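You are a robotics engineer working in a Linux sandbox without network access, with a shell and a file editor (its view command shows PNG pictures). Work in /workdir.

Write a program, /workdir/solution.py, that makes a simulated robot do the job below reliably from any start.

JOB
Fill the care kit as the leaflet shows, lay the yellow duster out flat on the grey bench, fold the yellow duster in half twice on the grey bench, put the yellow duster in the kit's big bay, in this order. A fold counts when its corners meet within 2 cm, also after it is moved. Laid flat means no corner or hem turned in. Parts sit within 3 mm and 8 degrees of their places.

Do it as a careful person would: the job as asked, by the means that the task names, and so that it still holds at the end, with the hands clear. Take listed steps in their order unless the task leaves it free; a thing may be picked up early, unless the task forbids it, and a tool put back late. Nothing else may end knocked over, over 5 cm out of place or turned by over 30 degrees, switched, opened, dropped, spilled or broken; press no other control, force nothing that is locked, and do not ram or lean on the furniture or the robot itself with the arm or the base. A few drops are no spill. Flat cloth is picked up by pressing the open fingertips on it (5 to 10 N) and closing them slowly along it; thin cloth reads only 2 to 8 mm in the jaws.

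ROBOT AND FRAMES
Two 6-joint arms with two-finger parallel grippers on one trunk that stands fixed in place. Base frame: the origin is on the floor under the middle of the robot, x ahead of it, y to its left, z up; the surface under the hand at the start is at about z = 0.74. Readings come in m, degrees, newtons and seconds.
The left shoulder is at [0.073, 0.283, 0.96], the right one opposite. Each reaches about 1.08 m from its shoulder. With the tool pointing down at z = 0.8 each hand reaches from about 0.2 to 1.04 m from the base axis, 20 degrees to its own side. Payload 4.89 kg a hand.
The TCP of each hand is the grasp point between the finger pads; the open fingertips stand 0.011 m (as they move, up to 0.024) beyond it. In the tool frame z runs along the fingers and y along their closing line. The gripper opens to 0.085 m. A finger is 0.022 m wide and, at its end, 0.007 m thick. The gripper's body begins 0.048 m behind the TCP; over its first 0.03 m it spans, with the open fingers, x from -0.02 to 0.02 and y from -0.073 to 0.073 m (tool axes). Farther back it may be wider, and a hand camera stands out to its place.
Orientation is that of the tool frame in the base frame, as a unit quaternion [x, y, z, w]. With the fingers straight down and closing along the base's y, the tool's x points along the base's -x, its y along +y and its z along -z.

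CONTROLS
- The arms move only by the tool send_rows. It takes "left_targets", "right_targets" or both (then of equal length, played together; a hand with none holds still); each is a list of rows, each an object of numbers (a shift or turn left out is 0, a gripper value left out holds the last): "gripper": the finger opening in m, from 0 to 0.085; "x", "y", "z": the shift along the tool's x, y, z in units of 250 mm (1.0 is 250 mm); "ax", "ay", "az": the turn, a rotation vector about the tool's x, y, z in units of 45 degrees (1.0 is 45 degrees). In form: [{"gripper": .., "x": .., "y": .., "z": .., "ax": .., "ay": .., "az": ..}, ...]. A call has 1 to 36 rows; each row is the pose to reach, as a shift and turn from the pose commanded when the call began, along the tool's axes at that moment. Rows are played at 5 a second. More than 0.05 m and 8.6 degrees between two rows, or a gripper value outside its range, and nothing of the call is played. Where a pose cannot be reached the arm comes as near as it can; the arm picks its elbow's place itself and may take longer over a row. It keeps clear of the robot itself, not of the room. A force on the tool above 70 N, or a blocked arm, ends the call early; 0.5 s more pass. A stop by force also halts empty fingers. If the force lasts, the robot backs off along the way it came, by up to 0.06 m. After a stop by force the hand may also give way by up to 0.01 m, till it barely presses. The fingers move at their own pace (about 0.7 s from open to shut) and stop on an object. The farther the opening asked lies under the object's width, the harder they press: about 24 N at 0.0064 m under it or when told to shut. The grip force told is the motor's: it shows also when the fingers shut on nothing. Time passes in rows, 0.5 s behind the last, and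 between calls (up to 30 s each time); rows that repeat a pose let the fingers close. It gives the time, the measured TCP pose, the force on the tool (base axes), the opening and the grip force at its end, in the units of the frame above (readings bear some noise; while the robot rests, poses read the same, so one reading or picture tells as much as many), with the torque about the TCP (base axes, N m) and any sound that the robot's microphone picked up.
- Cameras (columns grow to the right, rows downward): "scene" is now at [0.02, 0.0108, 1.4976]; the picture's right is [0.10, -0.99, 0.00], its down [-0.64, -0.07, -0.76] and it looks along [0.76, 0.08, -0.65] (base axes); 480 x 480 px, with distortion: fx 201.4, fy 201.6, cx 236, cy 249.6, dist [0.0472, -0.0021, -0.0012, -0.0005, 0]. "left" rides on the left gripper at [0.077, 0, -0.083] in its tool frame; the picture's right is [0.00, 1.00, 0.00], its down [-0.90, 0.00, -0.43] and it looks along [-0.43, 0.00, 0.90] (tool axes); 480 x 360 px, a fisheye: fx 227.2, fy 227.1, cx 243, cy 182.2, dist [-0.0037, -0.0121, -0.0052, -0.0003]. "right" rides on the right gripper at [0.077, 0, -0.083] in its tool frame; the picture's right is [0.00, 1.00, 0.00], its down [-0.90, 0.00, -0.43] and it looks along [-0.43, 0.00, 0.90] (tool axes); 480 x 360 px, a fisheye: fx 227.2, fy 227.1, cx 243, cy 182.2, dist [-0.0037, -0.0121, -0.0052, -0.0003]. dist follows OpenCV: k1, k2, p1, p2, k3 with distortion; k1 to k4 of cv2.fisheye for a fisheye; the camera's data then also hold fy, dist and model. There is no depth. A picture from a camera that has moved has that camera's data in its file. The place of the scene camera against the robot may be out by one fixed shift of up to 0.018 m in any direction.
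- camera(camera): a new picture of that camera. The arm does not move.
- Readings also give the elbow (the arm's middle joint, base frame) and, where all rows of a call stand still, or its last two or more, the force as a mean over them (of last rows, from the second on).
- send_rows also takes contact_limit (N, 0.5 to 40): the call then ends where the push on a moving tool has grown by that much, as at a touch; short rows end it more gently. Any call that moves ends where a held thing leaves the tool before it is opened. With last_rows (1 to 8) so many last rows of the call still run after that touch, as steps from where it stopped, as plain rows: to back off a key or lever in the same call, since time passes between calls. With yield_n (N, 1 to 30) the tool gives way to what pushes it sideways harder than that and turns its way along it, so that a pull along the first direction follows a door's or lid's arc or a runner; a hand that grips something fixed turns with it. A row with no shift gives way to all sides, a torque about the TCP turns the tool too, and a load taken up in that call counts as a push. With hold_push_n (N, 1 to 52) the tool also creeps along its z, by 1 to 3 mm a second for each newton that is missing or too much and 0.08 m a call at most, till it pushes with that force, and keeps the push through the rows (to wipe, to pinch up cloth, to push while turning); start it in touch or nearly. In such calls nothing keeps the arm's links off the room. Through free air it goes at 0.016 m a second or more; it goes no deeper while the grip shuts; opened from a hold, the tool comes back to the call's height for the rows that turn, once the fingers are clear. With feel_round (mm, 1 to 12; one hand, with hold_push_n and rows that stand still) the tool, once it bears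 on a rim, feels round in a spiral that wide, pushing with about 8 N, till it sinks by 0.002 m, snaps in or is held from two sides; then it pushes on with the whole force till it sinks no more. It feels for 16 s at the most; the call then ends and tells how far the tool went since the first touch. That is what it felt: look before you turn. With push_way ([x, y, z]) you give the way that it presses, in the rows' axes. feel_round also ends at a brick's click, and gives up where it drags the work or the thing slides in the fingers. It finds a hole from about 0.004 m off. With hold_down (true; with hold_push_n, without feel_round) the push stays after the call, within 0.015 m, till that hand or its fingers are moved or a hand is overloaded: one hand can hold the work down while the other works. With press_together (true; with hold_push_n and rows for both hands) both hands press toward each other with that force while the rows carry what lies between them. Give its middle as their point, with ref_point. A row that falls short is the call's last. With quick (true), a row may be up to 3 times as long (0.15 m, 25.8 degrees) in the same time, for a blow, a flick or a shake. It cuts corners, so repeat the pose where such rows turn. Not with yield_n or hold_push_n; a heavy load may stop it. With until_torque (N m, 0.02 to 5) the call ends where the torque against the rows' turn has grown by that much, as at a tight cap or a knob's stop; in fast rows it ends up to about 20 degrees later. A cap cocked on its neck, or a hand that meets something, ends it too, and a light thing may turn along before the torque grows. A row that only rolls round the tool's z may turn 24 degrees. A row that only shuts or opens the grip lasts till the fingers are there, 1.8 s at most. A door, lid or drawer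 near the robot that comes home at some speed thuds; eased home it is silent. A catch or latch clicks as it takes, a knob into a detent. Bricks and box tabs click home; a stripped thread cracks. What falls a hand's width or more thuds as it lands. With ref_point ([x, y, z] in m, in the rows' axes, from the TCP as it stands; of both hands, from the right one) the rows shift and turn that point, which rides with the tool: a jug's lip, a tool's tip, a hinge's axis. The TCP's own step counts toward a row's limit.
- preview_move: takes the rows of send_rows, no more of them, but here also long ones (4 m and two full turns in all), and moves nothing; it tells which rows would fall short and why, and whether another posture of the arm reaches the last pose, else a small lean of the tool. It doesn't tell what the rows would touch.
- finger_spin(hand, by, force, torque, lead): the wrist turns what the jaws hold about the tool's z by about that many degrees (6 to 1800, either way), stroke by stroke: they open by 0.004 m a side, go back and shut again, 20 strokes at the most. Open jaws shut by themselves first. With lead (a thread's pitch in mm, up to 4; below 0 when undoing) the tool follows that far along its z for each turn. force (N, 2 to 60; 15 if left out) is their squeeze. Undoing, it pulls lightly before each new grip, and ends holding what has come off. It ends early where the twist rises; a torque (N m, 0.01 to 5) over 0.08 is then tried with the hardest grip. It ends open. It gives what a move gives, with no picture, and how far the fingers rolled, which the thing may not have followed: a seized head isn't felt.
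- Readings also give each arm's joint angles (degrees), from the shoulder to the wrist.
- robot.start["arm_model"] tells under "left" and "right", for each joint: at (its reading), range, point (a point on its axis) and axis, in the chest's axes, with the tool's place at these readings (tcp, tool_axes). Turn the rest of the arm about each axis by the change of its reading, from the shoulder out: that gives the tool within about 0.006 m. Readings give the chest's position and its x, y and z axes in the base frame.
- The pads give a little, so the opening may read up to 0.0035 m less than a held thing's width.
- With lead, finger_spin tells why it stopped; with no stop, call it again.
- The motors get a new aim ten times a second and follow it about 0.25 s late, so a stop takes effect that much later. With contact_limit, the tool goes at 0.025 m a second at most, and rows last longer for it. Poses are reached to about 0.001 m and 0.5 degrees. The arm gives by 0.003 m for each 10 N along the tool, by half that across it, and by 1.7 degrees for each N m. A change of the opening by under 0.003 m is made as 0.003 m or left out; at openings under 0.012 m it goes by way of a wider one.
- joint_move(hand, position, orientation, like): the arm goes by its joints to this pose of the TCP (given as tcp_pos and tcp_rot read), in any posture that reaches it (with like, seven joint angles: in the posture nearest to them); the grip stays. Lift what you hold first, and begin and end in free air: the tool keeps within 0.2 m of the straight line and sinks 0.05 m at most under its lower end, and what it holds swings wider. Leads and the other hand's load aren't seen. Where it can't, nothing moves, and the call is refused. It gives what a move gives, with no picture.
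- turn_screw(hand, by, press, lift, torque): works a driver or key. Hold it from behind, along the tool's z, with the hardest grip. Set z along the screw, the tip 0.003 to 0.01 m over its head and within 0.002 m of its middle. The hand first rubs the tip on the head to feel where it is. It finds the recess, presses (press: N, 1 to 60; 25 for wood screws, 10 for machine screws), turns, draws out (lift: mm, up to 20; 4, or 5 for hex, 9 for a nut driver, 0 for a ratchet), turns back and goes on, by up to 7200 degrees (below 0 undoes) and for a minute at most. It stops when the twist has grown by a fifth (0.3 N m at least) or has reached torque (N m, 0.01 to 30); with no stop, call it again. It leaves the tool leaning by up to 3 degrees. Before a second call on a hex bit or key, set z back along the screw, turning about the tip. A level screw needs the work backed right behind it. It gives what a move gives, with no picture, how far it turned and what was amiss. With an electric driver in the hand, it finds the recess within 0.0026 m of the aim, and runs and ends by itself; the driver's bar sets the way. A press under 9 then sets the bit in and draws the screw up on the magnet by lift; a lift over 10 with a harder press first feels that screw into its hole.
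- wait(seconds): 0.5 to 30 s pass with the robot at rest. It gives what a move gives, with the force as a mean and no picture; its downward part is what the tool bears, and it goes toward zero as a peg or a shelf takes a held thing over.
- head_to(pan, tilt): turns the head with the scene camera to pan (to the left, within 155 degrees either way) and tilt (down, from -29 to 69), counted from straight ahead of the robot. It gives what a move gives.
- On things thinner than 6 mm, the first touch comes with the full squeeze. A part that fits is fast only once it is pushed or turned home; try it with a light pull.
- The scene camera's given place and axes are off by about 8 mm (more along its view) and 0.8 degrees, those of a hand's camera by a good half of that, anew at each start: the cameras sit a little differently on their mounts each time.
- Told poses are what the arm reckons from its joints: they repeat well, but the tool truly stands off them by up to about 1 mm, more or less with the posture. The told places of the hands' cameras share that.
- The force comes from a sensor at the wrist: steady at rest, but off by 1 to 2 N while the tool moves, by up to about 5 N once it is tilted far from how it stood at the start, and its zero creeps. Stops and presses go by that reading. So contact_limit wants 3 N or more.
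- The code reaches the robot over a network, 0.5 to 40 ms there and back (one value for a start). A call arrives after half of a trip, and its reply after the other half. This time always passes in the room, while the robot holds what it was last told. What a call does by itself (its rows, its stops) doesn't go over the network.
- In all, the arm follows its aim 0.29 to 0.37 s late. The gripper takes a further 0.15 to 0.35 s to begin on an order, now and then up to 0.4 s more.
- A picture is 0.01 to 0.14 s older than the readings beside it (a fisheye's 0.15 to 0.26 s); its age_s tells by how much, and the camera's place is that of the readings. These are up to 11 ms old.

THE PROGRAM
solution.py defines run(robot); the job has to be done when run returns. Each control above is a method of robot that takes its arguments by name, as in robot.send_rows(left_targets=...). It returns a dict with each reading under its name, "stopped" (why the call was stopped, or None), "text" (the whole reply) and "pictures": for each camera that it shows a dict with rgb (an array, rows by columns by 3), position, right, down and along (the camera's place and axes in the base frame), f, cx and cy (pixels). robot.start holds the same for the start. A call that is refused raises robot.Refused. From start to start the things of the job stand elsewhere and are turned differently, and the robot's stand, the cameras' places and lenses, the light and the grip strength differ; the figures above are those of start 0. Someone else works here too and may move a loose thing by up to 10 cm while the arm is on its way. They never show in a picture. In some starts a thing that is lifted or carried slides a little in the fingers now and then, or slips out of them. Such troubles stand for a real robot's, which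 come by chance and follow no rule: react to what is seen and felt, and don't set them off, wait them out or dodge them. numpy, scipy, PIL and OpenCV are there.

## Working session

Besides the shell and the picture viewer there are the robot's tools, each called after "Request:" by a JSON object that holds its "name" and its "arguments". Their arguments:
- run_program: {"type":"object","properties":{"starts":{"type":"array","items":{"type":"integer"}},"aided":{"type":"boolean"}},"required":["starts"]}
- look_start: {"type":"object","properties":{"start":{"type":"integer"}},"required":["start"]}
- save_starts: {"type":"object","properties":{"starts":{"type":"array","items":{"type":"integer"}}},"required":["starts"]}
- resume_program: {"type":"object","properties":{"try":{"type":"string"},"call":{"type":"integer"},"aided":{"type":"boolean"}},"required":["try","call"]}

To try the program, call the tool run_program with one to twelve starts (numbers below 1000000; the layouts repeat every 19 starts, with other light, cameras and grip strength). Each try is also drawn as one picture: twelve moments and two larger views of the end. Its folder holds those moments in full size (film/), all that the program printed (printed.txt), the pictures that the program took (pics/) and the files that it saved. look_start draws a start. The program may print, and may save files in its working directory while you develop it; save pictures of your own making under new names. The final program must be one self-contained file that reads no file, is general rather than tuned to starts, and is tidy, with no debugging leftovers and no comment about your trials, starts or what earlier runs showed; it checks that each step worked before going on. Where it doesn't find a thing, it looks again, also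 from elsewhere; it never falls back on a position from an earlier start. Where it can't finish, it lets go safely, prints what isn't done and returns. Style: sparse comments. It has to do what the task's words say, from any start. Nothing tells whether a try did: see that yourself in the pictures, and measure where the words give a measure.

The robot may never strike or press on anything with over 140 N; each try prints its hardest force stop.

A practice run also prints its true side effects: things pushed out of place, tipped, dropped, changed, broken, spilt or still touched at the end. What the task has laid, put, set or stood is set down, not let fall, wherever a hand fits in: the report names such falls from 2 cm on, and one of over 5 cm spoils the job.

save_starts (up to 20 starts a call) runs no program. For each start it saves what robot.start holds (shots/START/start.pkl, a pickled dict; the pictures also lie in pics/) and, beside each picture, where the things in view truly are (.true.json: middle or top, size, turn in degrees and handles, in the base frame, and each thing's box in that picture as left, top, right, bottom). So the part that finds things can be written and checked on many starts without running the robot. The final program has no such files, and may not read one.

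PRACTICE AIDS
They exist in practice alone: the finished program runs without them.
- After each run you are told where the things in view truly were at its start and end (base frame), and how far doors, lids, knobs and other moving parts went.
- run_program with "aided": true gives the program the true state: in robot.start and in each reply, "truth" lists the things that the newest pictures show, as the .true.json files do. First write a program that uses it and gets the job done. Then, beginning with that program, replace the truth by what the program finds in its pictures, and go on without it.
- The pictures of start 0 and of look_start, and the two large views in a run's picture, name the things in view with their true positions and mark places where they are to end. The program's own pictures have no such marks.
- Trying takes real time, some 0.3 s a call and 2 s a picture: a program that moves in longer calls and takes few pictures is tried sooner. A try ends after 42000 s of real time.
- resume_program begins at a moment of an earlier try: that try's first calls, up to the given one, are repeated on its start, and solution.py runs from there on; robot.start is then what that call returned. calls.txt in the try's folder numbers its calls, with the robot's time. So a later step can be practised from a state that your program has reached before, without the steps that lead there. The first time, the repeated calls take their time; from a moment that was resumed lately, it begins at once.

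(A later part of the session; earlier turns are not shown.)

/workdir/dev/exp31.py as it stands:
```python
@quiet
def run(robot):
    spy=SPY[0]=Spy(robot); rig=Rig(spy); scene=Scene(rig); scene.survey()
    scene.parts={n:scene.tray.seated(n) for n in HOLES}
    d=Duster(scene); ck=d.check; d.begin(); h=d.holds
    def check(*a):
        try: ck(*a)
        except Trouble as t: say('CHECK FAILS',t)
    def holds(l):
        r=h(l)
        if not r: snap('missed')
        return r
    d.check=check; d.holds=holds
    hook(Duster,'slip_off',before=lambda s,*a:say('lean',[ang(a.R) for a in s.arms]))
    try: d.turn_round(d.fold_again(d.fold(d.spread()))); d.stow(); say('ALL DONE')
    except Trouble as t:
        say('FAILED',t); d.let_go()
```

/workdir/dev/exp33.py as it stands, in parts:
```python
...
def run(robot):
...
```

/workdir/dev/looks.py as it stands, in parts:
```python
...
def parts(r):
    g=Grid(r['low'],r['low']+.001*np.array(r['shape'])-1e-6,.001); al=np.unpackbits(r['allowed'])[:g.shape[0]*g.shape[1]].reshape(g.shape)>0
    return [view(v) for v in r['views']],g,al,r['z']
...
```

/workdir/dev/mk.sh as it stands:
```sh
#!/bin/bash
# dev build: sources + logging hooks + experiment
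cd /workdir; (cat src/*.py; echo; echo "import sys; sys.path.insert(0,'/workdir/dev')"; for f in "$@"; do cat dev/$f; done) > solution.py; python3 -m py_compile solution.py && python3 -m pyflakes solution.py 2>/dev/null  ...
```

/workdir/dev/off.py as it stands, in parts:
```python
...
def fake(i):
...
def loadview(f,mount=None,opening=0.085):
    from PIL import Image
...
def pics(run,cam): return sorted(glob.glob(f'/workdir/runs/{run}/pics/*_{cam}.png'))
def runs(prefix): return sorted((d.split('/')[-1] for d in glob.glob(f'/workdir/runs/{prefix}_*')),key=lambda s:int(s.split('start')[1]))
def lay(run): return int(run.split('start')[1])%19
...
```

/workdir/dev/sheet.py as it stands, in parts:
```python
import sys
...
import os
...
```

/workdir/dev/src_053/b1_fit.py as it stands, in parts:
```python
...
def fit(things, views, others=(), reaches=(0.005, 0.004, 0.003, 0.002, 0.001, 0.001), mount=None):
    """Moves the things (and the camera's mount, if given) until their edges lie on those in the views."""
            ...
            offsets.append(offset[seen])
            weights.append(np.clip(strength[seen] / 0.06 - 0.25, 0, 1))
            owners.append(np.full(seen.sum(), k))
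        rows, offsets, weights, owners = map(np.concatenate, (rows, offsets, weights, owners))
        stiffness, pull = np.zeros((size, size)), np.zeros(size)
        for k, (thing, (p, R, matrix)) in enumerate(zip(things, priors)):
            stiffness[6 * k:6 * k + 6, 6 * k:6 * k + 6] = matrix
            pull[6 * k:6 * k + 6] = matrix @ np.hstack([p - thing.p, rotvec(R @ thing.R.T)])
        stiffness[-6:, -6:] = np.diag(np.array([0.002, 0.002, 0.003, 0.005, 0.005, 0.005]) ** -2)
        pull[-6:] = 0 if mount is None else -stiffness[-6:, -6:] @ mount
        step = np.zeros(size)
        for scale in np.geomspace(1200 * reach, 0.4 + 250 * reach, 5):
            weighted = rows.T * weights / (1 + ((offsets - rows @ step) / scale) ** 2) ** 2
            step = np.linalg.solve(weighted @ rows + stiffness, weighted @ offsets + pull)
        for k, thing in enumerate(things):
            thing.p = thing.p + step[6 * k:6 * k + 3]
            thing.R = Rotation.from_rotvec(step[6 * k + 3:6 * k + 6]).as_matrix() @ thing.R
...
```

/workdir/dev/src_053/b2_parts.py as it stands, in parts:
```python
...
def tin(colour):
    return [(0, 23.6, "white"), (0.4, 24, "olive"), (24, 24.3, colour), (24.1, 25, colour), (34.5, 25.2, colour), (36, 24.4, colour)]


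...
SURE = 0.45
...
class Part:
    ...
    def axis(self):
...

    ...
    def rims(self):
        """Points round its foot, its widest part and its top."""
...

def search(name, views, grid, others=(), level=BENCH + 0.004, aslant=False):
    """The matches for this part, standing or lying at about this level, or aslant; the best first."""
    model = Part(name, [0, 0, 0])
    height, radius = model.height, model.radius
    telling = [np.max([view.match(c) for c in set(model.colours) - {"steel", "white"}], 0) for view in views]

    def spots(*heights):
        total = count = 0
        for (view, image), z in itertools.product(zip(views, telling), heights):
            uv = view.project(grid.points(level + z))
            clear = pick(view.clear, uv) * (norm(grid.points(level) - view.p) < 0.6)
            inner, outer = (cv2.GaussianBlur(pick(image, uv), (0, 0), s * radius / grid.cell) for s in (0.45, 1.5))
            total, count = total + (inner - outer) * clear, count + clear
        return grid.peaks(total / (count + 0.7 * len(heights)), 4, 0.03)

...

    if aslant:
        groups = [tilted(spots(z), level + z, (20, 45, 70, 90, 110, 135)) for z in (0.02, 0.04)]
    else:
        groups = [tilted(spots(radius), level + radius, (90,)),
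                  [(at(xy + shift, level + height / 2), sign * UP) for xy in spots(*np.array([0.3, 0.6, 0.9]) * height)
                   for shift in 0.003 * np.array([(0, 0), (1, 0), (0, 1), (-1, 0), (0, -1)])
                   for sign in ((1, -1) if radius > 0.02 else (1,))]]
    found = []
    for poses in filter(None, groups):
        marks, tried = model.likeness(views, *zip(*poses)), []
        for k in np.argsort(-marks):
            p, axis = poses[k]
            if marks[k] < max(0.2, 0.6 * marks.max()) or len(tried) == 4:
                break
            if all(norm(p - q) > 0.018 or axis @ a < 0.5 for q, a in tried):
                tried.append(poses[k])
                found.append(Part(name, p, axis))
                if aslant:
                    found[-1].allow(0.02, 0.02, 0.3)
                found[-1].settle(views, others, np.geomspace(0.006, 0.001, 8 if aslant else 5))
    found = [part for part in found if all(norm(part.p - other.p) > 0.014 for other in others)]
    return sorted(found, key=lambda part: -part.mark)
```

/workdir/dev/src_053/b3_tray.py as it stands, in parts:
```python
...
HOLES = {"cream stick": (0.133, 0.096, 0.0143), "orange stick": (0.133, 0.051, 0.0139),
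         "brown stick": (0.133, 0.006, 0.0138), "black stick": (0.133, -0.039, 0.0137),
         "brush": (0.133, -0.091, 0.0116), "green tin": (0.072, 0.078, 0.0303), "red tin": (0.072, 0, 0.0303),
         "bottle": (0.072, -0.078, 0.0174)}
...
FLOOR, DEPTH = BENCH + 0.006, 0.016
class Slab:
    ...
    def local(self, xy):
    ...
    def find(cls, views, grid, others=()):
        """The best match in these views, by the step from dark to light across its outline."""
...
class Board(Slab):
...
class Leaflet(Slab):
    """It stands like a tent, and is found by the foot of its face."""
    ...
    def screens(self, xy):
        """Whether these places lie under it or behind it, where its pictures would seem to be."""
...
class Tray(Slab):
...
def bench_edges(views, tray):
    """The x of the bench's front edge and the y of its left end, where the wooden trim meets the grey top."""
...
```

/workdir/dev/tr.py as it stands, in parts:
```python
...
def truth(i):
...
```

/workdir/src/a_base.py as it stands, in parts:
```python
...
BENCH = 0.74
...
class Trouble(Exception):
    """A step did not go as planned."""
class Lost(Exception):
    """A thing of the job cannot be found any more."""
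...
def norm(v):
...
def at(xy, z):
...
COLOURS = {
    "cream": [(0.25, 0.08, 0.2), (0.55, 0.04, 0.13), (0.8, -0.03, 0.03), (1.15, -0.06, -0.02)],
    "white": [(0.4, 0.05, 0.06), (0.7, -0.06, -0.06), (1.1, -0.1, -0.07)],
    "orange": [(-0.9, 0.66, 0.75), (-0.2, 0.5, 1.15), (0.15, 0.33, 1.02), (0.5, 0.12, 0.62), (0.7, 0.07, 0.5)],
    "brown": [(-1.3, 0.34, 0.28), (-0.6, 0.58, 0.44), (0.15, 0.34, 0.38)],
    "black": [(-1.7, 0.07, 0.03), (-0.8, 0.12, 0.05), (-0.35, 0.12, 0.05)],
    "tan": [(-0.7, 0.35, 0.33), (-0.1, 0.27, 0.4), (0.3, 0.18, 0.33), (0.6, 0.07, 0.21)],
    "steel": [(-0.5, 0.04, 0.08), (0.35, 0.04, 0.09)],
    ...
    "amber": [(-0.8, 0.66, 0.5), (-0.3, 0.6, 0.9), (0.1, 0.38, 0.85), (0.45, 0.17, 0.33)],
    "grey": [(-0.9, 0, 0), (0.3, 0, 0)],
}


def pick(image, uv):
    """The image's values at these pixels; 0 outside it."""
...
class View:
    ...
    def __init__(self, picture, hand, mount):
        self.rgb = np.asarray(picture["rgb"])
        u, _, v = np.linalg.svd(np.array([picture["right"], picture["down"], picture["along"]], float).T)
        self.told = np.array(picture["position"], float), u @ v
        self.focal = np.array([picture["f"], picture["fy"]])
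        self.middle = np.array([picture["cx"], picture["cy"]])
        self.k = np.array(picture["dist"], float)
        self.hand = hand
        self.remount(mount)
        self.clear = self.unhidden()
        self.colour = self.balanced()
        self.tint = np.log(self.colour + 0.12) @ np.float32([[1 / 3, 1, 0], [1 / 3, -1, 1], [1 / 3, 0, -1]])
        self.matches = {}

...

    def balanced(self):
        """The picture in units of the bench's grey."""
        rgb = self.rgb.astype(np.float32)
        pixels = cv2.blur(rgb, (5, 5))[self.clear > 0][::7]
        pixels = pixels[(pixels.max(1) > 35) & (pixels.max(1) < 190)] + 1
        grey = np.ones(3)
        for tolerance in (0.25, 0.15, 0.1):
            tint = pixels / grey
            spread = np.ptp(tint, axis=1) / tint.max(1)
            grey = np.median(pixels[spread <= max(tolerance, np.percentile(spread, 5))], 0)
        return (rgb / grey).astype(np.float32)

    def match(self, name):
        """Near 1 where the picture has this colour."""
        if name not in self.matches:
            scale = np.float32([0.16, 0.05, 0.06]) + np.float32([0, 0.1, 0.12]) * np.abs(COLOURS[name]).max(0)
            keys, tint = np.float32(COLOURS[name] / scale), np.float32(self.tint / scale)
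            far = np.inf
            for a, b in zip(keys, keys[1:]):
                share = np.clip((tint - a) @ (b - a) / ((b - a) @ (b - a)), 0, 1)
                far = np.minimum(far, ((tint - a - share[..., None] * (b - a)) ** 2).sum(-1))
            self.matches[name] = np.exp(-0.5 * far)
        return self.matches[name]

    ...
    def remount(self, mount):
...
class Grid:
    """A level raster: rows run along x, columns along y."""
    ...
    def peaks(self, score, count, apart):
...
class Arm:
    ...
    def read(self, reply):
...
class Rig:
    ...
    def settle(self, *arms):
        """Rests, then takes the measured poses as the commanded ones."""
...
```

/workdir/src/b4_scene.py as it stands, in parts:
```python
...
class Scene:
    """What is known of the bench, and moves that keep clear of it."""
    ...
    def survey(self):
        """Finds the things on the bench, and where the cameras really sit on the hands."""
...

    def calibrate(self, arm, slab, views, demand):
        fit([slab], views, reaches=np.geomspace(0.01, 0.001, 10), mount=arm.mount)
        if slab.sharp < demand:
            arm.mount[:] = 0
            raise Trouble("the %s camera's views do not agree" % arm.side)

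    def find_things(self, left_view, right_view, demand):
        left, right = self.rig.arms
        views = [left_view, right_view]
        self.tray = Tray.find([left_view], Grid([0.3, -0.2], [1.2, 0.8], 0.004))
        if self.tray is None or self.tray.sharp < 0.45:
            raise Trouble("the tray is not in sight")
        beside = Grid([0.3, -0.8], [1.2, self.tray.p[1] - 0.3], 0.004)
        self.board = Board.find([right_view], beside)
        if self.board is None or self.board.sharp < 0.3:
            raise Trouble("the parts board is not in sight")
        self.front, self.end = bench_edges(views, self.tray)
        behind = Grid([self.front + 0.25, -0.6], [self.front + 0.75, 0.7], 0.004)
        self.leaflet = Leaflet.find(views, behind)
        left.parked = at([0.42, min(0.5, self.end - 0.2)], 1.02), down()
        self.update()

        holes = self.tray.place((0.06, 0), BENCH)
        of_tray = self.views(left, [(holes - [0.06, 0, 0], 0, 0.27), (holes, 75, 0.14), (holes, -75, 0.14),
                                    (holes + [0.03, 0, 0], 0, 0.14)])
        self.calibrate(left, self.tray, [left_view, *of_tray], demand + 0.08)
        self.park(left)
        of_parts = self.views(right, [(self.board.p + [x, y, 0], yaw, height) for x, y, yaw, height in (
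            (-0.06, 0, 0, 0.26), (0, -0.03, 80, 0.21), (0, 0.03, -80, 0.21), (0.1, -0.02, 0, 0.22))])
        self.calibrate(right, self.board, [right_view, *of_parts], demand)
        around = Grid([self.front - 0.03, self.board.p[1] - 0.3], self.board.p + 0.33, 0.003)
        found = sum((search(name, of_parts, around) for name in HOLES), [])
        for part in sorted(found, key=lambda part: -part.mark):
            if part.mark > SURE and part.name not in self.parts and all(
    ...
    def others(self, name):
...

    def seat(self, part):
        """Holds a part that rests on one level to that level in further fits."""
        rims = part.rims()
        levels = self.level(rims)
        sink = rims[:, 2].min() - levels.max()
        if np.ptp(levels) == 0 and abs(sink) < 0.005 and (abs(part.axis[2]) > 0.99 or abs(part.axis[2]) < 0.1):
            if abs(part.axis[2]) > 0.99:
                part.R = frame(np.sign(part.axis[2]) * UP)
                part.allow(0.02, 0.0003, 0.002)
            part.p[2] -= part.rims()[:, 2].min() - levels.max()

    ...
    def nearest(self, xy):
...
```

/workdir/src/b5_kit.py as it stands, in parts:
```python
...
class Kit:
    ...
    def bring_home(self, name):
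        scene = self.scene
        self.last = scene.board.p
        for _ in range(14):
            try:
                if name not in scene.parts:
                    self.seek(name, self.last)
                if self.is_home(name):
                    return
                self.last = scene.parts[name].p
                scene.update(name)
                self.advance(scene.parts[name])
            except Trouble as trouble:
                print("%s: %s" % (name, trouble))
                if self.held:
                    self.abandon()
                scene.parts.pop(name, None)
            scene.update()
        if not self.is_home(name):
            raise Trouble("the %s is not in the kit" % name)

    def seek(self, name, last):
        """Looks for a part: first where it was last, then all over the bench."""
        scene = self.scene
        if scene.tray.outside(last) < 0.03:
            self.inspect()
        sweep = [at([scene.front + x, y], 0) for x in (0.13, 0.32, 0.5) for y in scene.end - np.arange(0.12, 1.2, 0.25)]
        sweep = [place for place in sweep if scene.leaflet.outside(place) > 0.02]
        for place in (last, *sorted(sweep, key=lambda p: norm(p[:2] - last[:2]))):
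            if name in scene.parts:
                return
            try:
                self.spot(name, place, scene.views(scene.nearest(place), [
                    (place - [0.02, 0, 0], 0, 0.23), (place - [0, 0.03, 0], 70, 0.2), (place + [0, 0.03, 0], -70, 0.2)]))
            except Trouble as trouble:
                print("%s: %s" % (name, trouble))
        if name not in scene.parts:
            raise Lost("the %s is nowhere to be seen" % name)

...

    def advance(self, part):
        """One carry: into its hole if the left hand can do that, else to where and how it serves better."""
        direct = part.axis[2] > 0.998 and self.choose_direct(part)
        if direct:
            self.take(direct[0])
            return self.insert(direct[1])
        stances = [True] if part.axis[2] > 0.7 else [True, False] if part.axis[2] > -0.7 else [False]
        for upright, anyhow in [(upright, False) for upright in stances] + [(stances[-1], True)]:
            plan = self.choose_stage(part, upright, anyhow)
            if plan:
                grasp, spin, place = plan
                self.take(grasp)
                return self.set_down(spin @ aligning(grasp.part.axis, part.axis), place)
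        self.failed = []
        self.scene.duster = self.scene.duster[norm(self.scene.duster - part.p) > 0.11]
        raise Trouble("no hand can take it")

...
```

View /workdir/dev/a.png

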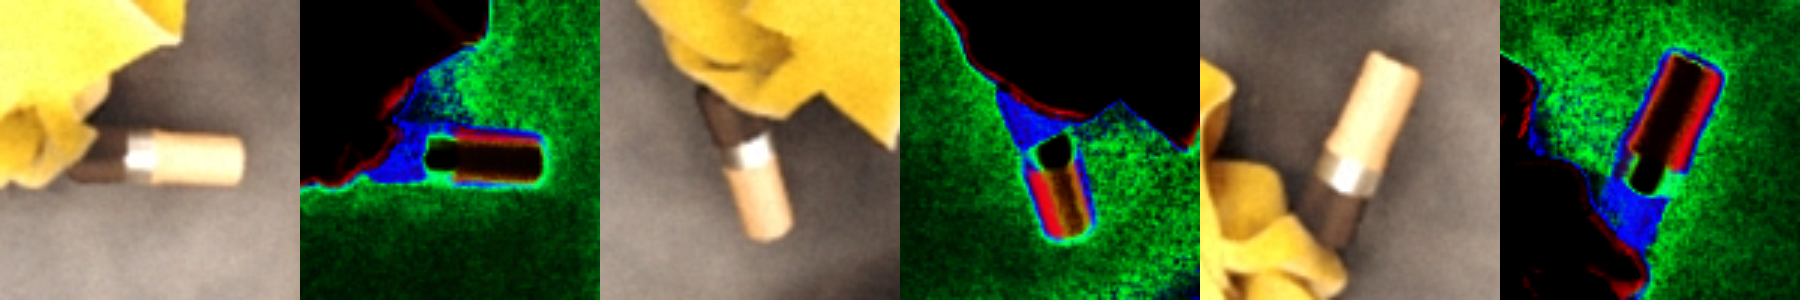

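```bash
cd /workdir && cp -r src dev/src_085 && python3 - <<'E'
s=open('src/a_base.py').read()
s=s.replace('''    "grey": [(-0.9, 0, 0), (0.3, 0, 0)],
}
''','''    "grey": [(-0.9, 0, 0), (0.3, 0, 0)],
}
TINT = np.float32([[1 / 3, 1, 0], [1 / 3, -1, 1], [1 / 3, 0, -1]])
''')
s=s.replace('''(0.6, 0.07, 0.21)],''','''(0.6, 0.07, 0.21), (0.8, 0.07, 0.21)],''')
s=s.replace('''        self.colour = self.balanced()
        self.tint = np.log(self.colour + 0.12) @ np.float32([[1 / 3, 1, 0], [1 / 3, -1, 1], [1 / 3, 0, -1]])
''','''        grey = self.grey()
        self.colour, self.ceiling = np.float32(self.rgb / grey), np.log(255 / grey + 0.12)
        self.tint = np.log(self.colour + 0.12) @ TINT
''')
s=s.replace('''    def balanced(self):
        """The picture in units of the bench's grey."""
        rgb = self.rgb.astype(np.float32)
        pixels = cv2.blur(rgb, (5, 5))[self.clear > 0][::7]
''','''    def grey(self):
        """The bench's colour in this picture."""
        pixels = cv2.blur(np.float32(self.rgb), (5, 5))[self.clear > 0][::7]
''').replace("        return (rgb / grey).astype(np.float32)\n","        return grey\n")
s=s.replace('''        """Near 1 where the picture has this colour."""''','''        """Near 1 where the picture has this colour, or what overexposure leaves of it."""''')
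s=s.replace('''            keys, tint = np.float32(COLOURS[name] / scale), np.float32(self.tint / scale)
''','''            keys = np.minimum(COLOURS[name] @ np.linalg.inv(TINT), self.ceiling) @ TINT
            keys, tint = np.float32(keys / scale), np.float32(self.tint / scale)
''').replace("/ ((b - a) @ (b - a)), 0, 1)\n                far","/ ((b - a) @ (b - a) + 1e-6), 0, 1)\n                far")
open('src/a_base.py','w').write(s)

s=open('src/b2_parts.py').read()
s=s.replace('''def search(name, views, grid, others=(), level=BENCH + 0.004, aslant=False):''','''def search(name, views, grid, others=(), level=BENCH + 0.004, aslant=False, allowed=True):''')
s=s.replace("return grid.peaks(total / (count + 0.7 * len(heights)), 4, 0.03)","return grid.peaks(allowed * total / (count + 0.7 * len(heights)), 4, 0.03)")
s=s.replace('''    return [(0, 23.6, "white"), (0.4, 24, "olive"), (24, 24.3, colour), (24.1, 25, colour), (34.5, 25.2, colour), (36, 24.4, colour)]''','''    return [(0, 23.6, "white"), (0.4, 24, "olive"), (24, 24.3, colour), (24.1, 25, colour), (34.5, 25.2, colour),
            (36, 24.4, colour)]''')
open('src/b2_parts.py','w').write(s)

s=open('src/b5_kit.py').read()
old=s[s.index("        for place in (last, *sorted(sweep"):s.index("    def advance(self, part):")]
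new='''        found = []
        for place in (last, *sorted(sweep, key=lambda p: norm(p[:2] - last[:2]))):
            if name in scene.parts or any(part.mark > SURE for part in found):
                break
            try:
                found += self.spot(name, place, scene.views(scene.nearest(place), [
                    (place - [0.02, 0, 0], 0, 0.23), (place - [0, 0.03, 0], 70, 0.2), (place + [0, 0.03, 0], -70, 0.2)]))
            except Trouble as trouble:
                print("%s: %s" % (name, trouble))
        if name not in scene.parts:
            if not found:
                raise Lost("the %s is nowhere to be seen" % name)
            scene.parts[name] = max(found, key=lambda part: part.mark)

    def spot(self, name, place, views):
        """The fair matches for the part round this place; one that is partly covered gets a low mark."""
        scene, found = self.scene, []
        grid = Grid([max(place[0] - 0.25, scene.front - 0.03), place[1] - 0.25], place + 0.25, 0.003)
        for level, aslant in (BENCH + 0.004, False), (Tray.top, False), (BENCH + 0.004, True):
            allowed = ~scene.leaflet.screens(grid.xy) & (aslant | (abs(scene.level(grid.xy) - level) < 0.008))
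            for part in search(name, views, grid, scene.others(name), level, aslant, allowed)[:3]:
                scene.seat(part)
                part.mark = part.settle(views, [scene.tray, *scene.others(name)], (0.002, 0.001)) - 0.05 * aslant
                core = part.p + 0.7 * (part.rims() - part.p)
                if part.mark > 0.28 and (core[:, 2] > scene.level(core) - 0.002).all() and not scene.leaflet.screens(part.p):
                    found.append(part)
            if any(part.mark > 0.68 for part in found):
                break
        return found

'''
s=s.replace(old,new).replace("        for _ in range(14):\n            try:\n                if name not in scene.parts","        for _ in range(20):\n            try:\n                if name not in scene.parts")
open('src/b5_kit.py','w').write(s)
E
cd dev; sed -n '1,6p' ph1.py > ph3.py; cat >> ph3.py <<'E'
kit=Kit(sc)
for a in 11,14,18,21,27,30,34,37:
    views=V[a:a+3]; place=views[0].hand[0]+[.02,0,0]
    print(a,[(p.p.round(3).tolist(),p.axis.round(2).tolist(),round(float(p.mark),2)) for p in kit.spot('brush',place,views)])
E
python3 ph3.py; cat ../src/b3_tray.py | sed -n 1,125p
```

```text
11 [([0.643, 0.096, 0.754], [-0.0, -1.0, 0.0], 0.52)]
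14 []
18 [([0.642, 0.095, 0.754], [-0.0, -1.0, -0.0], 0.48), ([0.642, 0.095, 0.754], [-0.05, -1.0, 0.0], 0.6), ([0.642, 0.095, 0.754], [-0.05, -1.0, -0.0], 0.59)]
21 [([0.643, 0.095, 0.754], [-0.0, -1.0, -0.0], 0.41), ([0.642, 0.095, 0.754], [-0.03, -1.0, -0.03], 0.45), ([0.643, 0.096, 0.753], [0.03, -0.98, -0.19], 0.35)]
27 []
30 []
34 [([0.643, 0.095, 0.754], [-0.0, -1.0, -0.0], 0.5), ([0.642, 0.095, 0.754], [-0.05, -1.0, 0.0], 0.59)]
37 [([0.643, 0.095, 0.754], [-0.0, -1.0, -0.0], 0.38), ([0.642, 0.096, 0.753], [-0.04, -1.0, -0.02], 0.43)]


# ---------------------------------------------------------------- the tray, the board and the bench

# The leaflet's order; each place from the tray's middle, and the radius of the ring or rim around it.
HOLES = {"cream stick": (0.133, 0.096, 0.0143), "orange stick": (0.133, 0.051, 0.0139),
         "brown stick": (0.133, 0.006, 0.0138), "black stick": (0.133, -0.039, 0.0137),
         "brush": (0.133, -0.091, 0.0116), "green tin": (0.072, 0.078, 0.0303), "red tin": (0.072, 0, 0.0303),
         "bottle": (0.072, -0.078, 0.0174)}
BAY = np.array([[-0.1565, -0.1115], [0.035, 0.1115]])
FLOOR, DEPTH = BENCH + 0.006, 0.016


class Slab:
    """A rectangular thing on the bench; p is the middle of its outline, which lies at the level top."""
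    yaws = range(-90, 90, 3)

    def __init__(self, xy, yaw):
        self.p, self.R = at(xy, self.top), turn(UP, yaw)
        self.points, self.tangents = self.outline(0.008)

    @classmethod
    def outline(cls, spacing):
        return rectangle(-cls.half, cls.half, spacing)

    def prior(self):
        return self.p, self.R, np.diag(np.array([0.02, 0.02, 1e-5, 1e-5, 1e-5, 0.1]) ** -2)

    def edges(self, eye):
        return self.p + self.points @ self.R.T, self.tangents @ self.R.T

    def hides(self, points, eye):
        share = np.maximum(self.top - points[:, 2:], 0) / (eye[2] - points[:, 2:])
        return (points[:, 2] < self.top - 0.001) & self.solid(points + share * (eye - points))

    def local(self, xy):
        return (np.asarray(xy)[..., :2] - self.p[:2]) @ self.R[:2, :2]

    def place(self, xy, z):
        return at(self.p + self.R @ at(xy, 0), z)

    def outside(self, xy):
        """How far these places are from it, seen from above."""
        return norm(np.maximum(abs(self.local(xy)) - self.half, 0))

    def solid(self, points):
        return self.outside(points) == 0

    @classmethod
    def find(cls, views, grid, others=()):
        """The best match in these views, by the step from dark to light across its outline."""
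        slopes = 0
        for view in views:
            uv = view.project(grid.points(cls.top))
            image = cv2.GaussianBlur(pick(view.tint, uv)[..., 0], (0, 0), 1)
            slopes = slopes + np.clip(np.gradient(image), -0.03, 0.03) * (pick(view.clear, uv) > 0.99)
        span, options = int(norm(cls.half) / grid.cell) + 1, []
        for yaw in cls.yaws:
            points, tangents = (v @ turn(UP, yaw).T for v in cls.outline(grid.cell))
            kernels = np.zeros((2, 2 * span + 1, 2 * span + 1), np.float32)
            i, j = np.round(points[:, :2] / grid.cell + span).astype(int).T
            kernels[:, i, j] = np.cross(UP, tangents)[:, :2].T
            score = sum(cv2.filter2D(s, -1, k, borderType=cv2.BORDER_CONSTANT) for s, k in zip(slopes, kernels))
            options += [(score.max(), cls(xy, yaw)) for xy in grid.peaks(score, 1, 0)]
        found = [slab for _, slab in sorted(options, key=lambda option: -option[0])[:2]]
        for slab in found:
            fit([slab], views, others)
        return max(found, key=lambda slab: slab.sharp, default=None)


class Board(Slab):
    top, half = BENCH + 0.008, np.array([0.15, 0.105])


class Leaflet(Slab):
    """It stands like a tent, and is found by the foot of its face."""
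    top, half, yaws = BENCH, np.array([0.097, 0.21]), range(-39, 40, 2)

    @classmethod
    def outline(cls, spacing):
        points, tangents = super().outline(spacing)
        foot = points[:, 0] < 0.001 - cls.half[0]
        return points[foot], tangents[foot]

    def screens(self, xy):
        """Whether these places lie under it or behind it, where its pictures would seem to be."""
        x, y = np.moveaxis(self.local(xy), -1, 0)
        return (x > 0.004 - self.half[0]) & (abs(y) < self.half[1] + 0.01 + 0.3 * (x + self.half[0]))

    def skin(self):
        x, y = np.meshgrid(np.linspace(-1, 1, 31), np.linspace(-1, 1, 25))
        return self.p + np.dstack([x * self.half[0], y * self.half[1], 0.268 * (1 - abs(x))]).reshape(-1, 3) @ self.R.T


class Tray(Slab):
    top, half, yaws = FLOOR + DEPTH, np.array([0.165, 0.12]), range(-180, 180, 3)

    def __init__(self, xy, yaw):
        super().__init__(xy, yaw)
        lines = [(self.points, self.tangents), rectangle(*BAY)]
        lines += [([x, y, 0] + r * ring(r, 0.002), np.cross(UP, ring(r, 0.002))) for x, y, r in HOLES.values()]
        self.points, self.tangents = (np.vstack(v) for v in zip(*lines))

    def solid(self, points):
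        xy = self.local(points)
        return super().solid(points) & ~((xy > BAY[0]) & (xy < BAY[1])).all(-1)

    def seated(self, name):
        """The part as it stands in its hole."""
        part = Part(name, self.place(HOLES[name], FLOOR))
        part.p[2] += part.height / 2
        return part


def bench_edges(views, tray):
    """The x of the bench's front edge and the y of its left end, where the wooden trim meets the grey top."""
    grid = Grid([0.25, -0.6], [1.0, 1.0], 0.002)
    tint, seen = grid.mosaic(views, [view.tint[..., 2] for view in views])
    valid = cv2.erode(np.uint8((seen > 0) & (tray.outside(grid.xy) > 0.02)), np.ones((7, 7)))
    along_x, along_y = np.gradient(cv2.GaussianBlur(tint.clip(0, 0.3), (0, 0), 1)) * valid
    front = along_x.sum(1).argmin()
    end = (along_y[front:].sum(0) * (grid.xy[0, :, 1] > tray.p[1])).argmax()
    return grid.place((front, end)) + [-0.003, 0.003]
```

```bash
cd /workdir && python3 - <<'E'
s=open('src/b3_tray.py').read()
s=s.replace('''    def seated(self, name):
''','''    def hollow(self, points):
        holes = np.array(list(HOLES.values()))
        return (norm(self.local(points)[..., None, :] - holes[:, :2]) < holes[:, 2]).any(-1)

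    def seated(self, name):
''')
open('src/b3_tray.py','w').write(s)
s=open('src/b5_kit.py').read()
s=s.replace('''                core = part.p + 0.7 * (part.rims() - part.p)
                if part.mark > 0.28 and (core[:, 2] > scene.level(core) - 0.002).all() and not scene.leaflet.screens(part.p):
''','''                if part.mark > 0.28 and scene.admits(part):
''')
open('src/b5_kit.py','w').write(s)
s=open('src/b4_scene.py').read()
s=s.replace('''    def seat(self, part):
''','''    def admits(self, part):
        """Whether a part can really be there: not sunk into anything, and not a picture on the leaflet."""
        core = part.p + 0.7 * (part.rims() - part.p)
        levels = np.where(self.tray.hollow(core), FLOOR, self.level(core))
        return (core[:, 2] > levels - 0.002).all() and not self.leaflet.screens(part.p)

    def seat(self, part):
''')
old=s[s.index("    def calibrate(self"):s.index("    def find_things(")]
new='''    def calibrate(self, arm, slab, views, demand):
        """Fits the slab and the camera's mount together, from several guesses of how far forward the camera sits."""
        p, R, fits = slab.p, slab.R, []
        for forward in 0, -0.014, 0.014:
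            slab.p, slab.R, mount = p, R, np.array([0, 0, forward, 0, 0, 0.0])
            for view in views:
                view.remount(mount)
            fit([slab], views, reaches=np.geomspace(0.01, 0.001, 10), mount=mount)
            fits.append((slab.sharp, slab.p, slab.R, mount))
        slab.sharp, slab.p, slab.R, mount = max(fits, key=lambda result: result[0])
        if slab.sharp < demand:
            raise Trouble("the %s camera's views do not agree" % arm.side)
        arm.mount[:] = mount
        for view in views:
            view.remount(mount)

'''
s=s.replace(old,new)
open('src/b4_scene.py','w').write(s)
E
sed -i 's/np.array(\[0.002, 0.002, 0.003, 0.005, 0.005, 0.005\])/np.array([0.002, 0.002, 0.005, 0.005, 0.005, 0.005])/' src/b1_fit.py
cat > dev/sv.py <<'E'
# replay of the survey from a run's pictures: sv.py srcdir run...
import sys,glob,off
from off import *
from multiprocessing import Pool
exec('\n'.join(open(f).read() for f in sorted(glob.glob(sys.argv[1]+'/*.py'))),off.__dict__)
def one(run):
    rig=off.fake(lay(run)); Q={a:pics(run,a.side)[1:] for a in rig.arms}
    rig.look=lambda a:off.loadview(Q[a].pop(0),a.mount)
    def move(routes,*a,**k):
        for arm,r in routes.items():
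            for w in r:
                w=(*w,None,None); arm.p=arm.p if w[0] is None else w[0]; arm.R=arm.R if w[1] is None else w[1]
    rig.move=move; sc=off.Scene(rig); T=truth(lay(run))
    try: sc.survey()
    except Exception as e: return run,repr(e)
    P=[sc.parts.get(n) for n in HOLES]
    return run,'tray %.2f board %.2f z %5.1f %5.1f'%(sc.tray.sharp,sc.board.sharp,rig.left.mount[2]*1000,rig.right.mount[2]*1000),' '.join('  --  ' if p is None else '%2.0f/%3.1f'%(100*p.mark,1000*norm(p.p-T[n]['centre'])) for p,n in zip(P,N))
with Pool(6) as pool:
    for r in pool.map(one,sum((runs(x) for x in sys.argv[2:]),[]),1): print(*r)
E
cd dev; nproc; export OMP_NUM_THREADS=1 OPENBLAS_NUM_THREADS=1; time python3 sv.py src_085 085 | cut -c10-; time python3 sv.py ../src 085 059| cut -c10-
```

```text
2
1012 tray 0.97 board 0.91 z   5.7  -4.8 71/0.4 64/1.1 72/1.4 52/0.8 62/1.8 69/0.6 64/0.8 72/1.4
1013 tray 0.96 board 0.91 z   1.7   0.5   --     --   73/0.4 65/0.7 73/0.6 69/0.1 75/1.1 75/0.3
1014 tray 0.96 board 0.87 z   0.7   3.0 68/1.6 47/1.2 75/1.0 51/1.1 71/1.9 80/0.4 58/1.3 74/0.7
1015 tray 0.98 board 0.90 z   2.6   2.1 73/1.2 49/1.0 61/1.5 62/1.1 65/0.3 84/1.8 81/1.0 77/1.3
1016 tray 0.97 board 0.90 z   3.6   9.5   --     --   77/0.6 60/0.7 71/0.5 48/0.5 58/2.1 65/0.5
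1017 tray 0.98 board 0.96 z   0.2  -3.6 58/0.8 62/2.0 81/1.5 66/1.1   --   87/0.9 75/1.3 73/1.5
1018 tray 0.97 board 0.88 z   0.5  -1.4   --     --   46/0.1 58/0.3 54/1.6 74/0.9 74/0.8 54/0.6
1019 tray 0.98 board 0.93 z   8.9   3.7 50/0.6 51/0.6 82/0.5 63/0.8 77/1.4 63/2.2 60/1.8   --  
1020 tray 0.98 board 0.94 z   0.7  -1.7 67/0.6 56/1.4 73/0.8 65/0.6 73/0.6 74/0.4 76/0.7 82/0.4
1021 tray 0.95 board 0.95 z   0.3 -19.2 79/1.6 84/3.1 77/1.7 72/1.3 86/1.9   --     --   74/0.2
1022 tray 0.98 board 0.95 z   1.9   9.6 67/1.4 62/1.5 79/1.3 77/1.0 81/1.7 84/0.5 57/2.4 87/1.7
1023 tray 0.98 board 0.86 z   2.9   2.2 69/0.7 64/0.9 76/0.8 56/0.5 62/2.2 66/0.6 62/2.0 71/0.3
1012 tray 0.97 board 0.91 z   5.8  -4.9 71/0.4 66/1.1 72/1.4 51/0.8 62/1.8 70/0.6 64/0.8 73/1.4
1013 tray 0.96 board 0.92 z   1.7   0.6 58/1.1 51/0.7 72/0.4 65/0.8 73/0.6 69/0.1 75/1.0 76/0.3
1014 tray 0.96 board 0.87 z   0.7   3.0 68/1.6 48/1.2 75/1.0 51/1.1 71/1.9 80/0.4 59/1.3 75/0.7
1015 tray 0.98 board 0.89 z   2.6   2.1 73/1.2 48/1.0 60/1.5 62/1.1 65/0.3 84/1.8 81/1.0 76/1.3
1016 tray 0.97 board 0.90 z   3.6   9.6 63/1.2   --   77/0.6 59/0.7 71/0.5 47/0.5 59/2.1 65/0.6
1017 tray 0.98 board 0.96 z   0.2  -3.6 58/0.9 62/2.0 81/1.5 66/1.1 47/2.0 87/0.9 75/1.4 77/1.4
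1018 tray 0.97 board 0.88 z   0.5  -1.4 47/1.0   --   46/0.1 59/0.3 53/1.5 74/0.8 74/0.8 54/0.6
1019 tray 0.98 board 0.93 z   8.9   3.7 61/0.5 51/0.5 82/0.5 63/0.8 77/1.4 63/2.1 60/1.7 61/2.2
1020 tray 0.98 board 0.94 z   0.7  -1.7 67/0.6 55/1.4 73/0.8 65/0.6 72/0.6 74/0.4 76/0.7 81/0.4
1021 tray 0.95 board 0.95 z   0.3 -20.1   --   84/3.7 76/2.0 76/1.8 86/2.2   --     --   75/0.2
1022 tray 0.98 board 0.94 z   1.9   9.7 70/1.4 63/1.4 79/1.3 77/1.0 81/1.7 83/0.5 57/2.4 87/1.7
1023 tray 0.98 board 0.86 z   2.9   2.2 69/0.7 64/0.9 77/0.8 56/0.5 62/2.2 67/0.6 62/2.0 71/0.3
1000 tray 0.96 board 0.79 z   3.2   4.5 70/1.5 71/1.5 62/1.5 65/1.7 59/1.1 60/2.1 61/2.4 45/3.2
1001 tray 0.95 board 0.87 z   0.1   7.8 66/0.3   --   68/0.7 53/0.6 61/0.5 70/0.9 69/1.1 62/1.0
1002 tray 0.97 board 0.88 z  -3.2  -8.9 56/0.5 57/0.7 71/0.5 60/0.4 59/0.5 83/0.9 64/1.0 62/0.8
1003 tray 0.96 board 0.85 z  -3.8  -0.1 63/0.8 66/0.6 79/0.3 64/0.2 69/1.5 80/0.5 64/2.0 86/1.8
1004 tray 0.99 board 0.90 z  -1.4  -0.0 66/0.5 61/0.4 94/0.4 57/0.7 68/2.3 70/1.0 65/1.4 87/0.4
1005 tray 0.98 board 0.86 z   0.2   8.3 52/2.1 52/1.4 76/1.1 61/1.9 66/1.3 87/0.6 78/1.3 60/1.2
1006 tray 0.97 board 0.94 z   1.9   2.9 71/0.8 74/1.3 73/1.3 64/1.0 63/1.3 88/0.8 81/0.9 83/1.3
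1007 tray 0.97 board 0.81 z   7.5   0.4 70/1.1 47/1.5 55/1.0 54/1.3 58/0.7 77/0.5 75/1.4 57/1.5
1008 tray 0.94 board 0.86 z   0.9   5.8 53/1.2   --     --   54/0.3 59/0.6 65/0.8 63/1.2 77/1.0
1009 tray 0.98 board 0.89 z   0.4  -2.4 66/0.6 53/0.9 72/1.4 60/0.8 72/1.6   --   70/1.0 67/2.2
1010 tray 0.94 board 0.90 z  -2.7   7.9 69/0.6 51/0.8 81/1.7 66/0.8 57/1.6 52/0.7 53/2.7 82/1.5
1011 tray 0.95 board 0.78 z  -0.4   7.7 48/1.4 49/1.0 55/0.3 49/0.2 65/1.2 67/0.9 50/0.9 63/0.4
real	0m45.732s
user	1m28.353s
sys	0m1.749s

real	1m30.528s
user	2m57.147s
sys	0m1.842s
```

```bash
cd /workdir/dev; export OMP_NUM_THREADS=1 OPENBLAS_NUM_THREADS=1; python3 -u sv.py src_085 085 2>&1 | grep -i "survey"; echo new; python3 -u sv.py ../src 085 059 2>&1 | grep -i "survey"; cd ..; P=runs/085_start1021/pics; python3 dev/sheet.py dev/a.png 5 0.65 r $P/{003,018,021,024,026,030,045,048,051,053}_right.png
```

```text
new
```

View /workdir/dev/a.png

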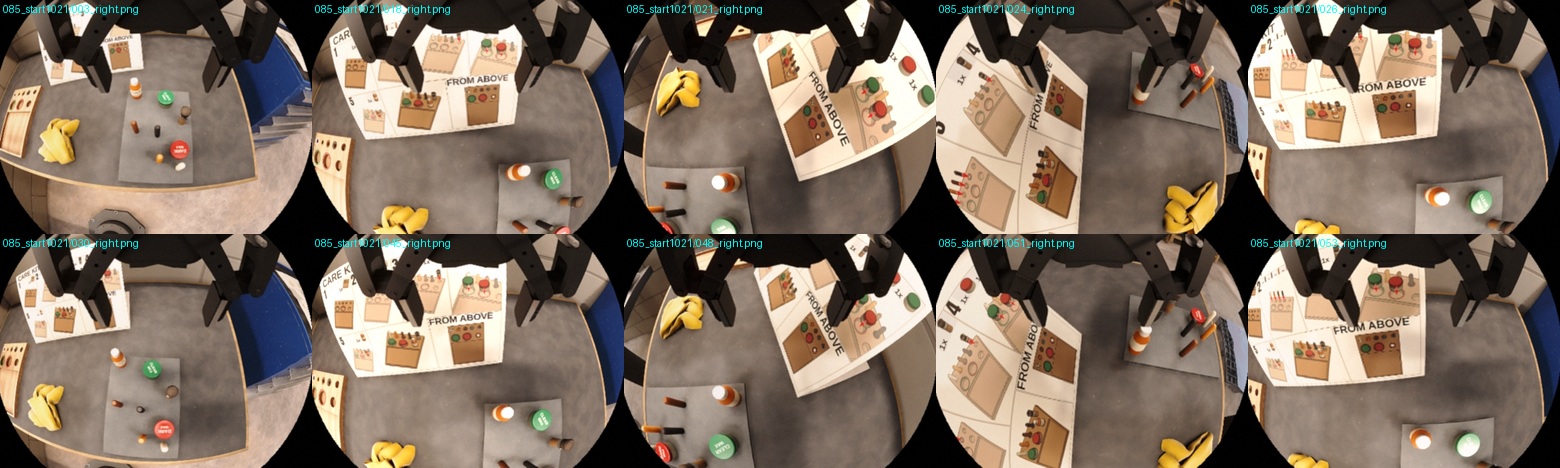

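```bash
cd /workdir && python3 - <<'E'
s=open('src/b3_tray.py').read()
s=s.replace("def find(cls, views, grid, others=()):","def find(cls, views, grid, others=(), allowed=True):").replace("* (pick(view.clear, uv) > 0.99)\n        span","* (pick(view.clear, uv) > 0.99) * allowed\n        span")
open('src/b3_tray.py','w').write(s)
s=open('src/b4_scene.py').read()
old=s[s.index("        beside = Grid([0.3, -0.8]"):s.index("        left.parked = at([0.42, min(")]
new='''        self.front, self.end = bench_edges(views, self.tray)
        behind = Grid([self.front + 0.25, -0.6], [self.front + 0.75, 0.7], 0.004)
        self.leaflet = Leaflet.find(views, behind)
        if self.leaflet is None:
            raise Trouble("the leaflet is not in sight")
        beside = Grid([0.3, -0.8], [1.2, self.tray.p[1] - 0.3], 0.004)
        self.board = Board.find([right_view], beside, allowed=~self.leaflet.screens(beside.xy + [0.025, 0]))
        if self.board is None or self.board.sharp < 0.3:
            raise Trouble("the parts board is not in sight")
'''
s=s.replace(old,new)
open('src/b4_scene.py','w').write(s)
E
cd dev; export OMP_NUM_THREADS=1 OPENBLAS_NUM_THREADS=1; python3 -u sv.py ../src 085 059 080 2>&1 | cut -c10-42 | paste - - -; cd ..; for s in 1013 1018 1023; do echo $s; ls runs/085_start$s/pics/*_right.png | xargs -n1 basename | cut -c1-3 | tr '\n' ' ' | tail -c 200; done
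```

```text
1012 tray 0.97 board 0.91 z   5.8	1013 tray 0.96 board 0.92 z   1.7	1014 tray 0.96 board 0.87 z   0.7
1015 tray 0.98 board 0.89 z   2.6	1016 tray 0.97 board 0.90 z   3.6	1017 tray 0.98 board 0.96 z   0.2
1018 tray 0.97 board 0.88 z   0.5	1019 tray 0.98 board 0.93 z   8.9	1020 tray 0.98 board 0.94 z   0.7
1021 tray 0.95 board 0.95 z   0.3	1022 tray 0.98 board 0.94 z   1.9	1023 tray 0.98 board 0.86 z   2.9
1000 tray 0.96 board 0.79 z   3.2	1001 tray 0.95 board 0.87 z   0.1	1002 tray 0.97 board 0.88 z  -3.2
1003 tray 0.96 board 0.85 z  -3.8	1004 tray 0.99 board 0.90 z  -1.4	1005 tray 0.98 board 0.86 z   0.2
1006 tray 0.97 board 0.94 z   1.9	1007 tray 0.97 board 0.81 z   7.5	1008 tray 0.94 board 0.86 z   0.9
1009 tray 0.98 board 0.89 z   0.4	1010 tray 0.94 board 0.90 z  -2.7	1011 tray 0.95 board 0.78 z  -0.4
100 tray 0.97 board 0.83 z   0.1 	101 tray 0.97 board 0.94 z  -2.9 	102 tray 0.97 board 0.81 z   1.1 
103 tray 0.97 board 0.92 z  -7.8 	104 tray 0.97 board 0.90 z   7.9 	105 tray 0.98 board 0.96 z  -2.8 
106 tray 0.97 board 0.87 z   2.0 	107 tray 0.97 board 0.79 z  -7.6 	108 tray 0.96 board 0.83 z  -7.7 
109 tray 0.96 board 0.78 z   5.1 	110 tray 0.98 board 0.82 z  -3.8 	111 tray 0.99 board 0.83 z   4.5 
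1013
000 003 018 021 024 026 029 031 034 036 039 042 147 151 189 192 254 258 302 319 336 354 371 388 405 418 435 452 469 485 502 519 537 554 566 575 578 586 604 1018
000 003 018 021 024 026 029 031 034 036 039 042 044 047 050 151 154 190 194 297 315 332 345 355 358 365 385 1023
000 003 018 021 024 026 131 134 192 196 251 254 298 316 333 350 363 373 376 383 402 407 424 441 458 475 492 506 523 540 557 574 590 603 612 615 622 641 
```

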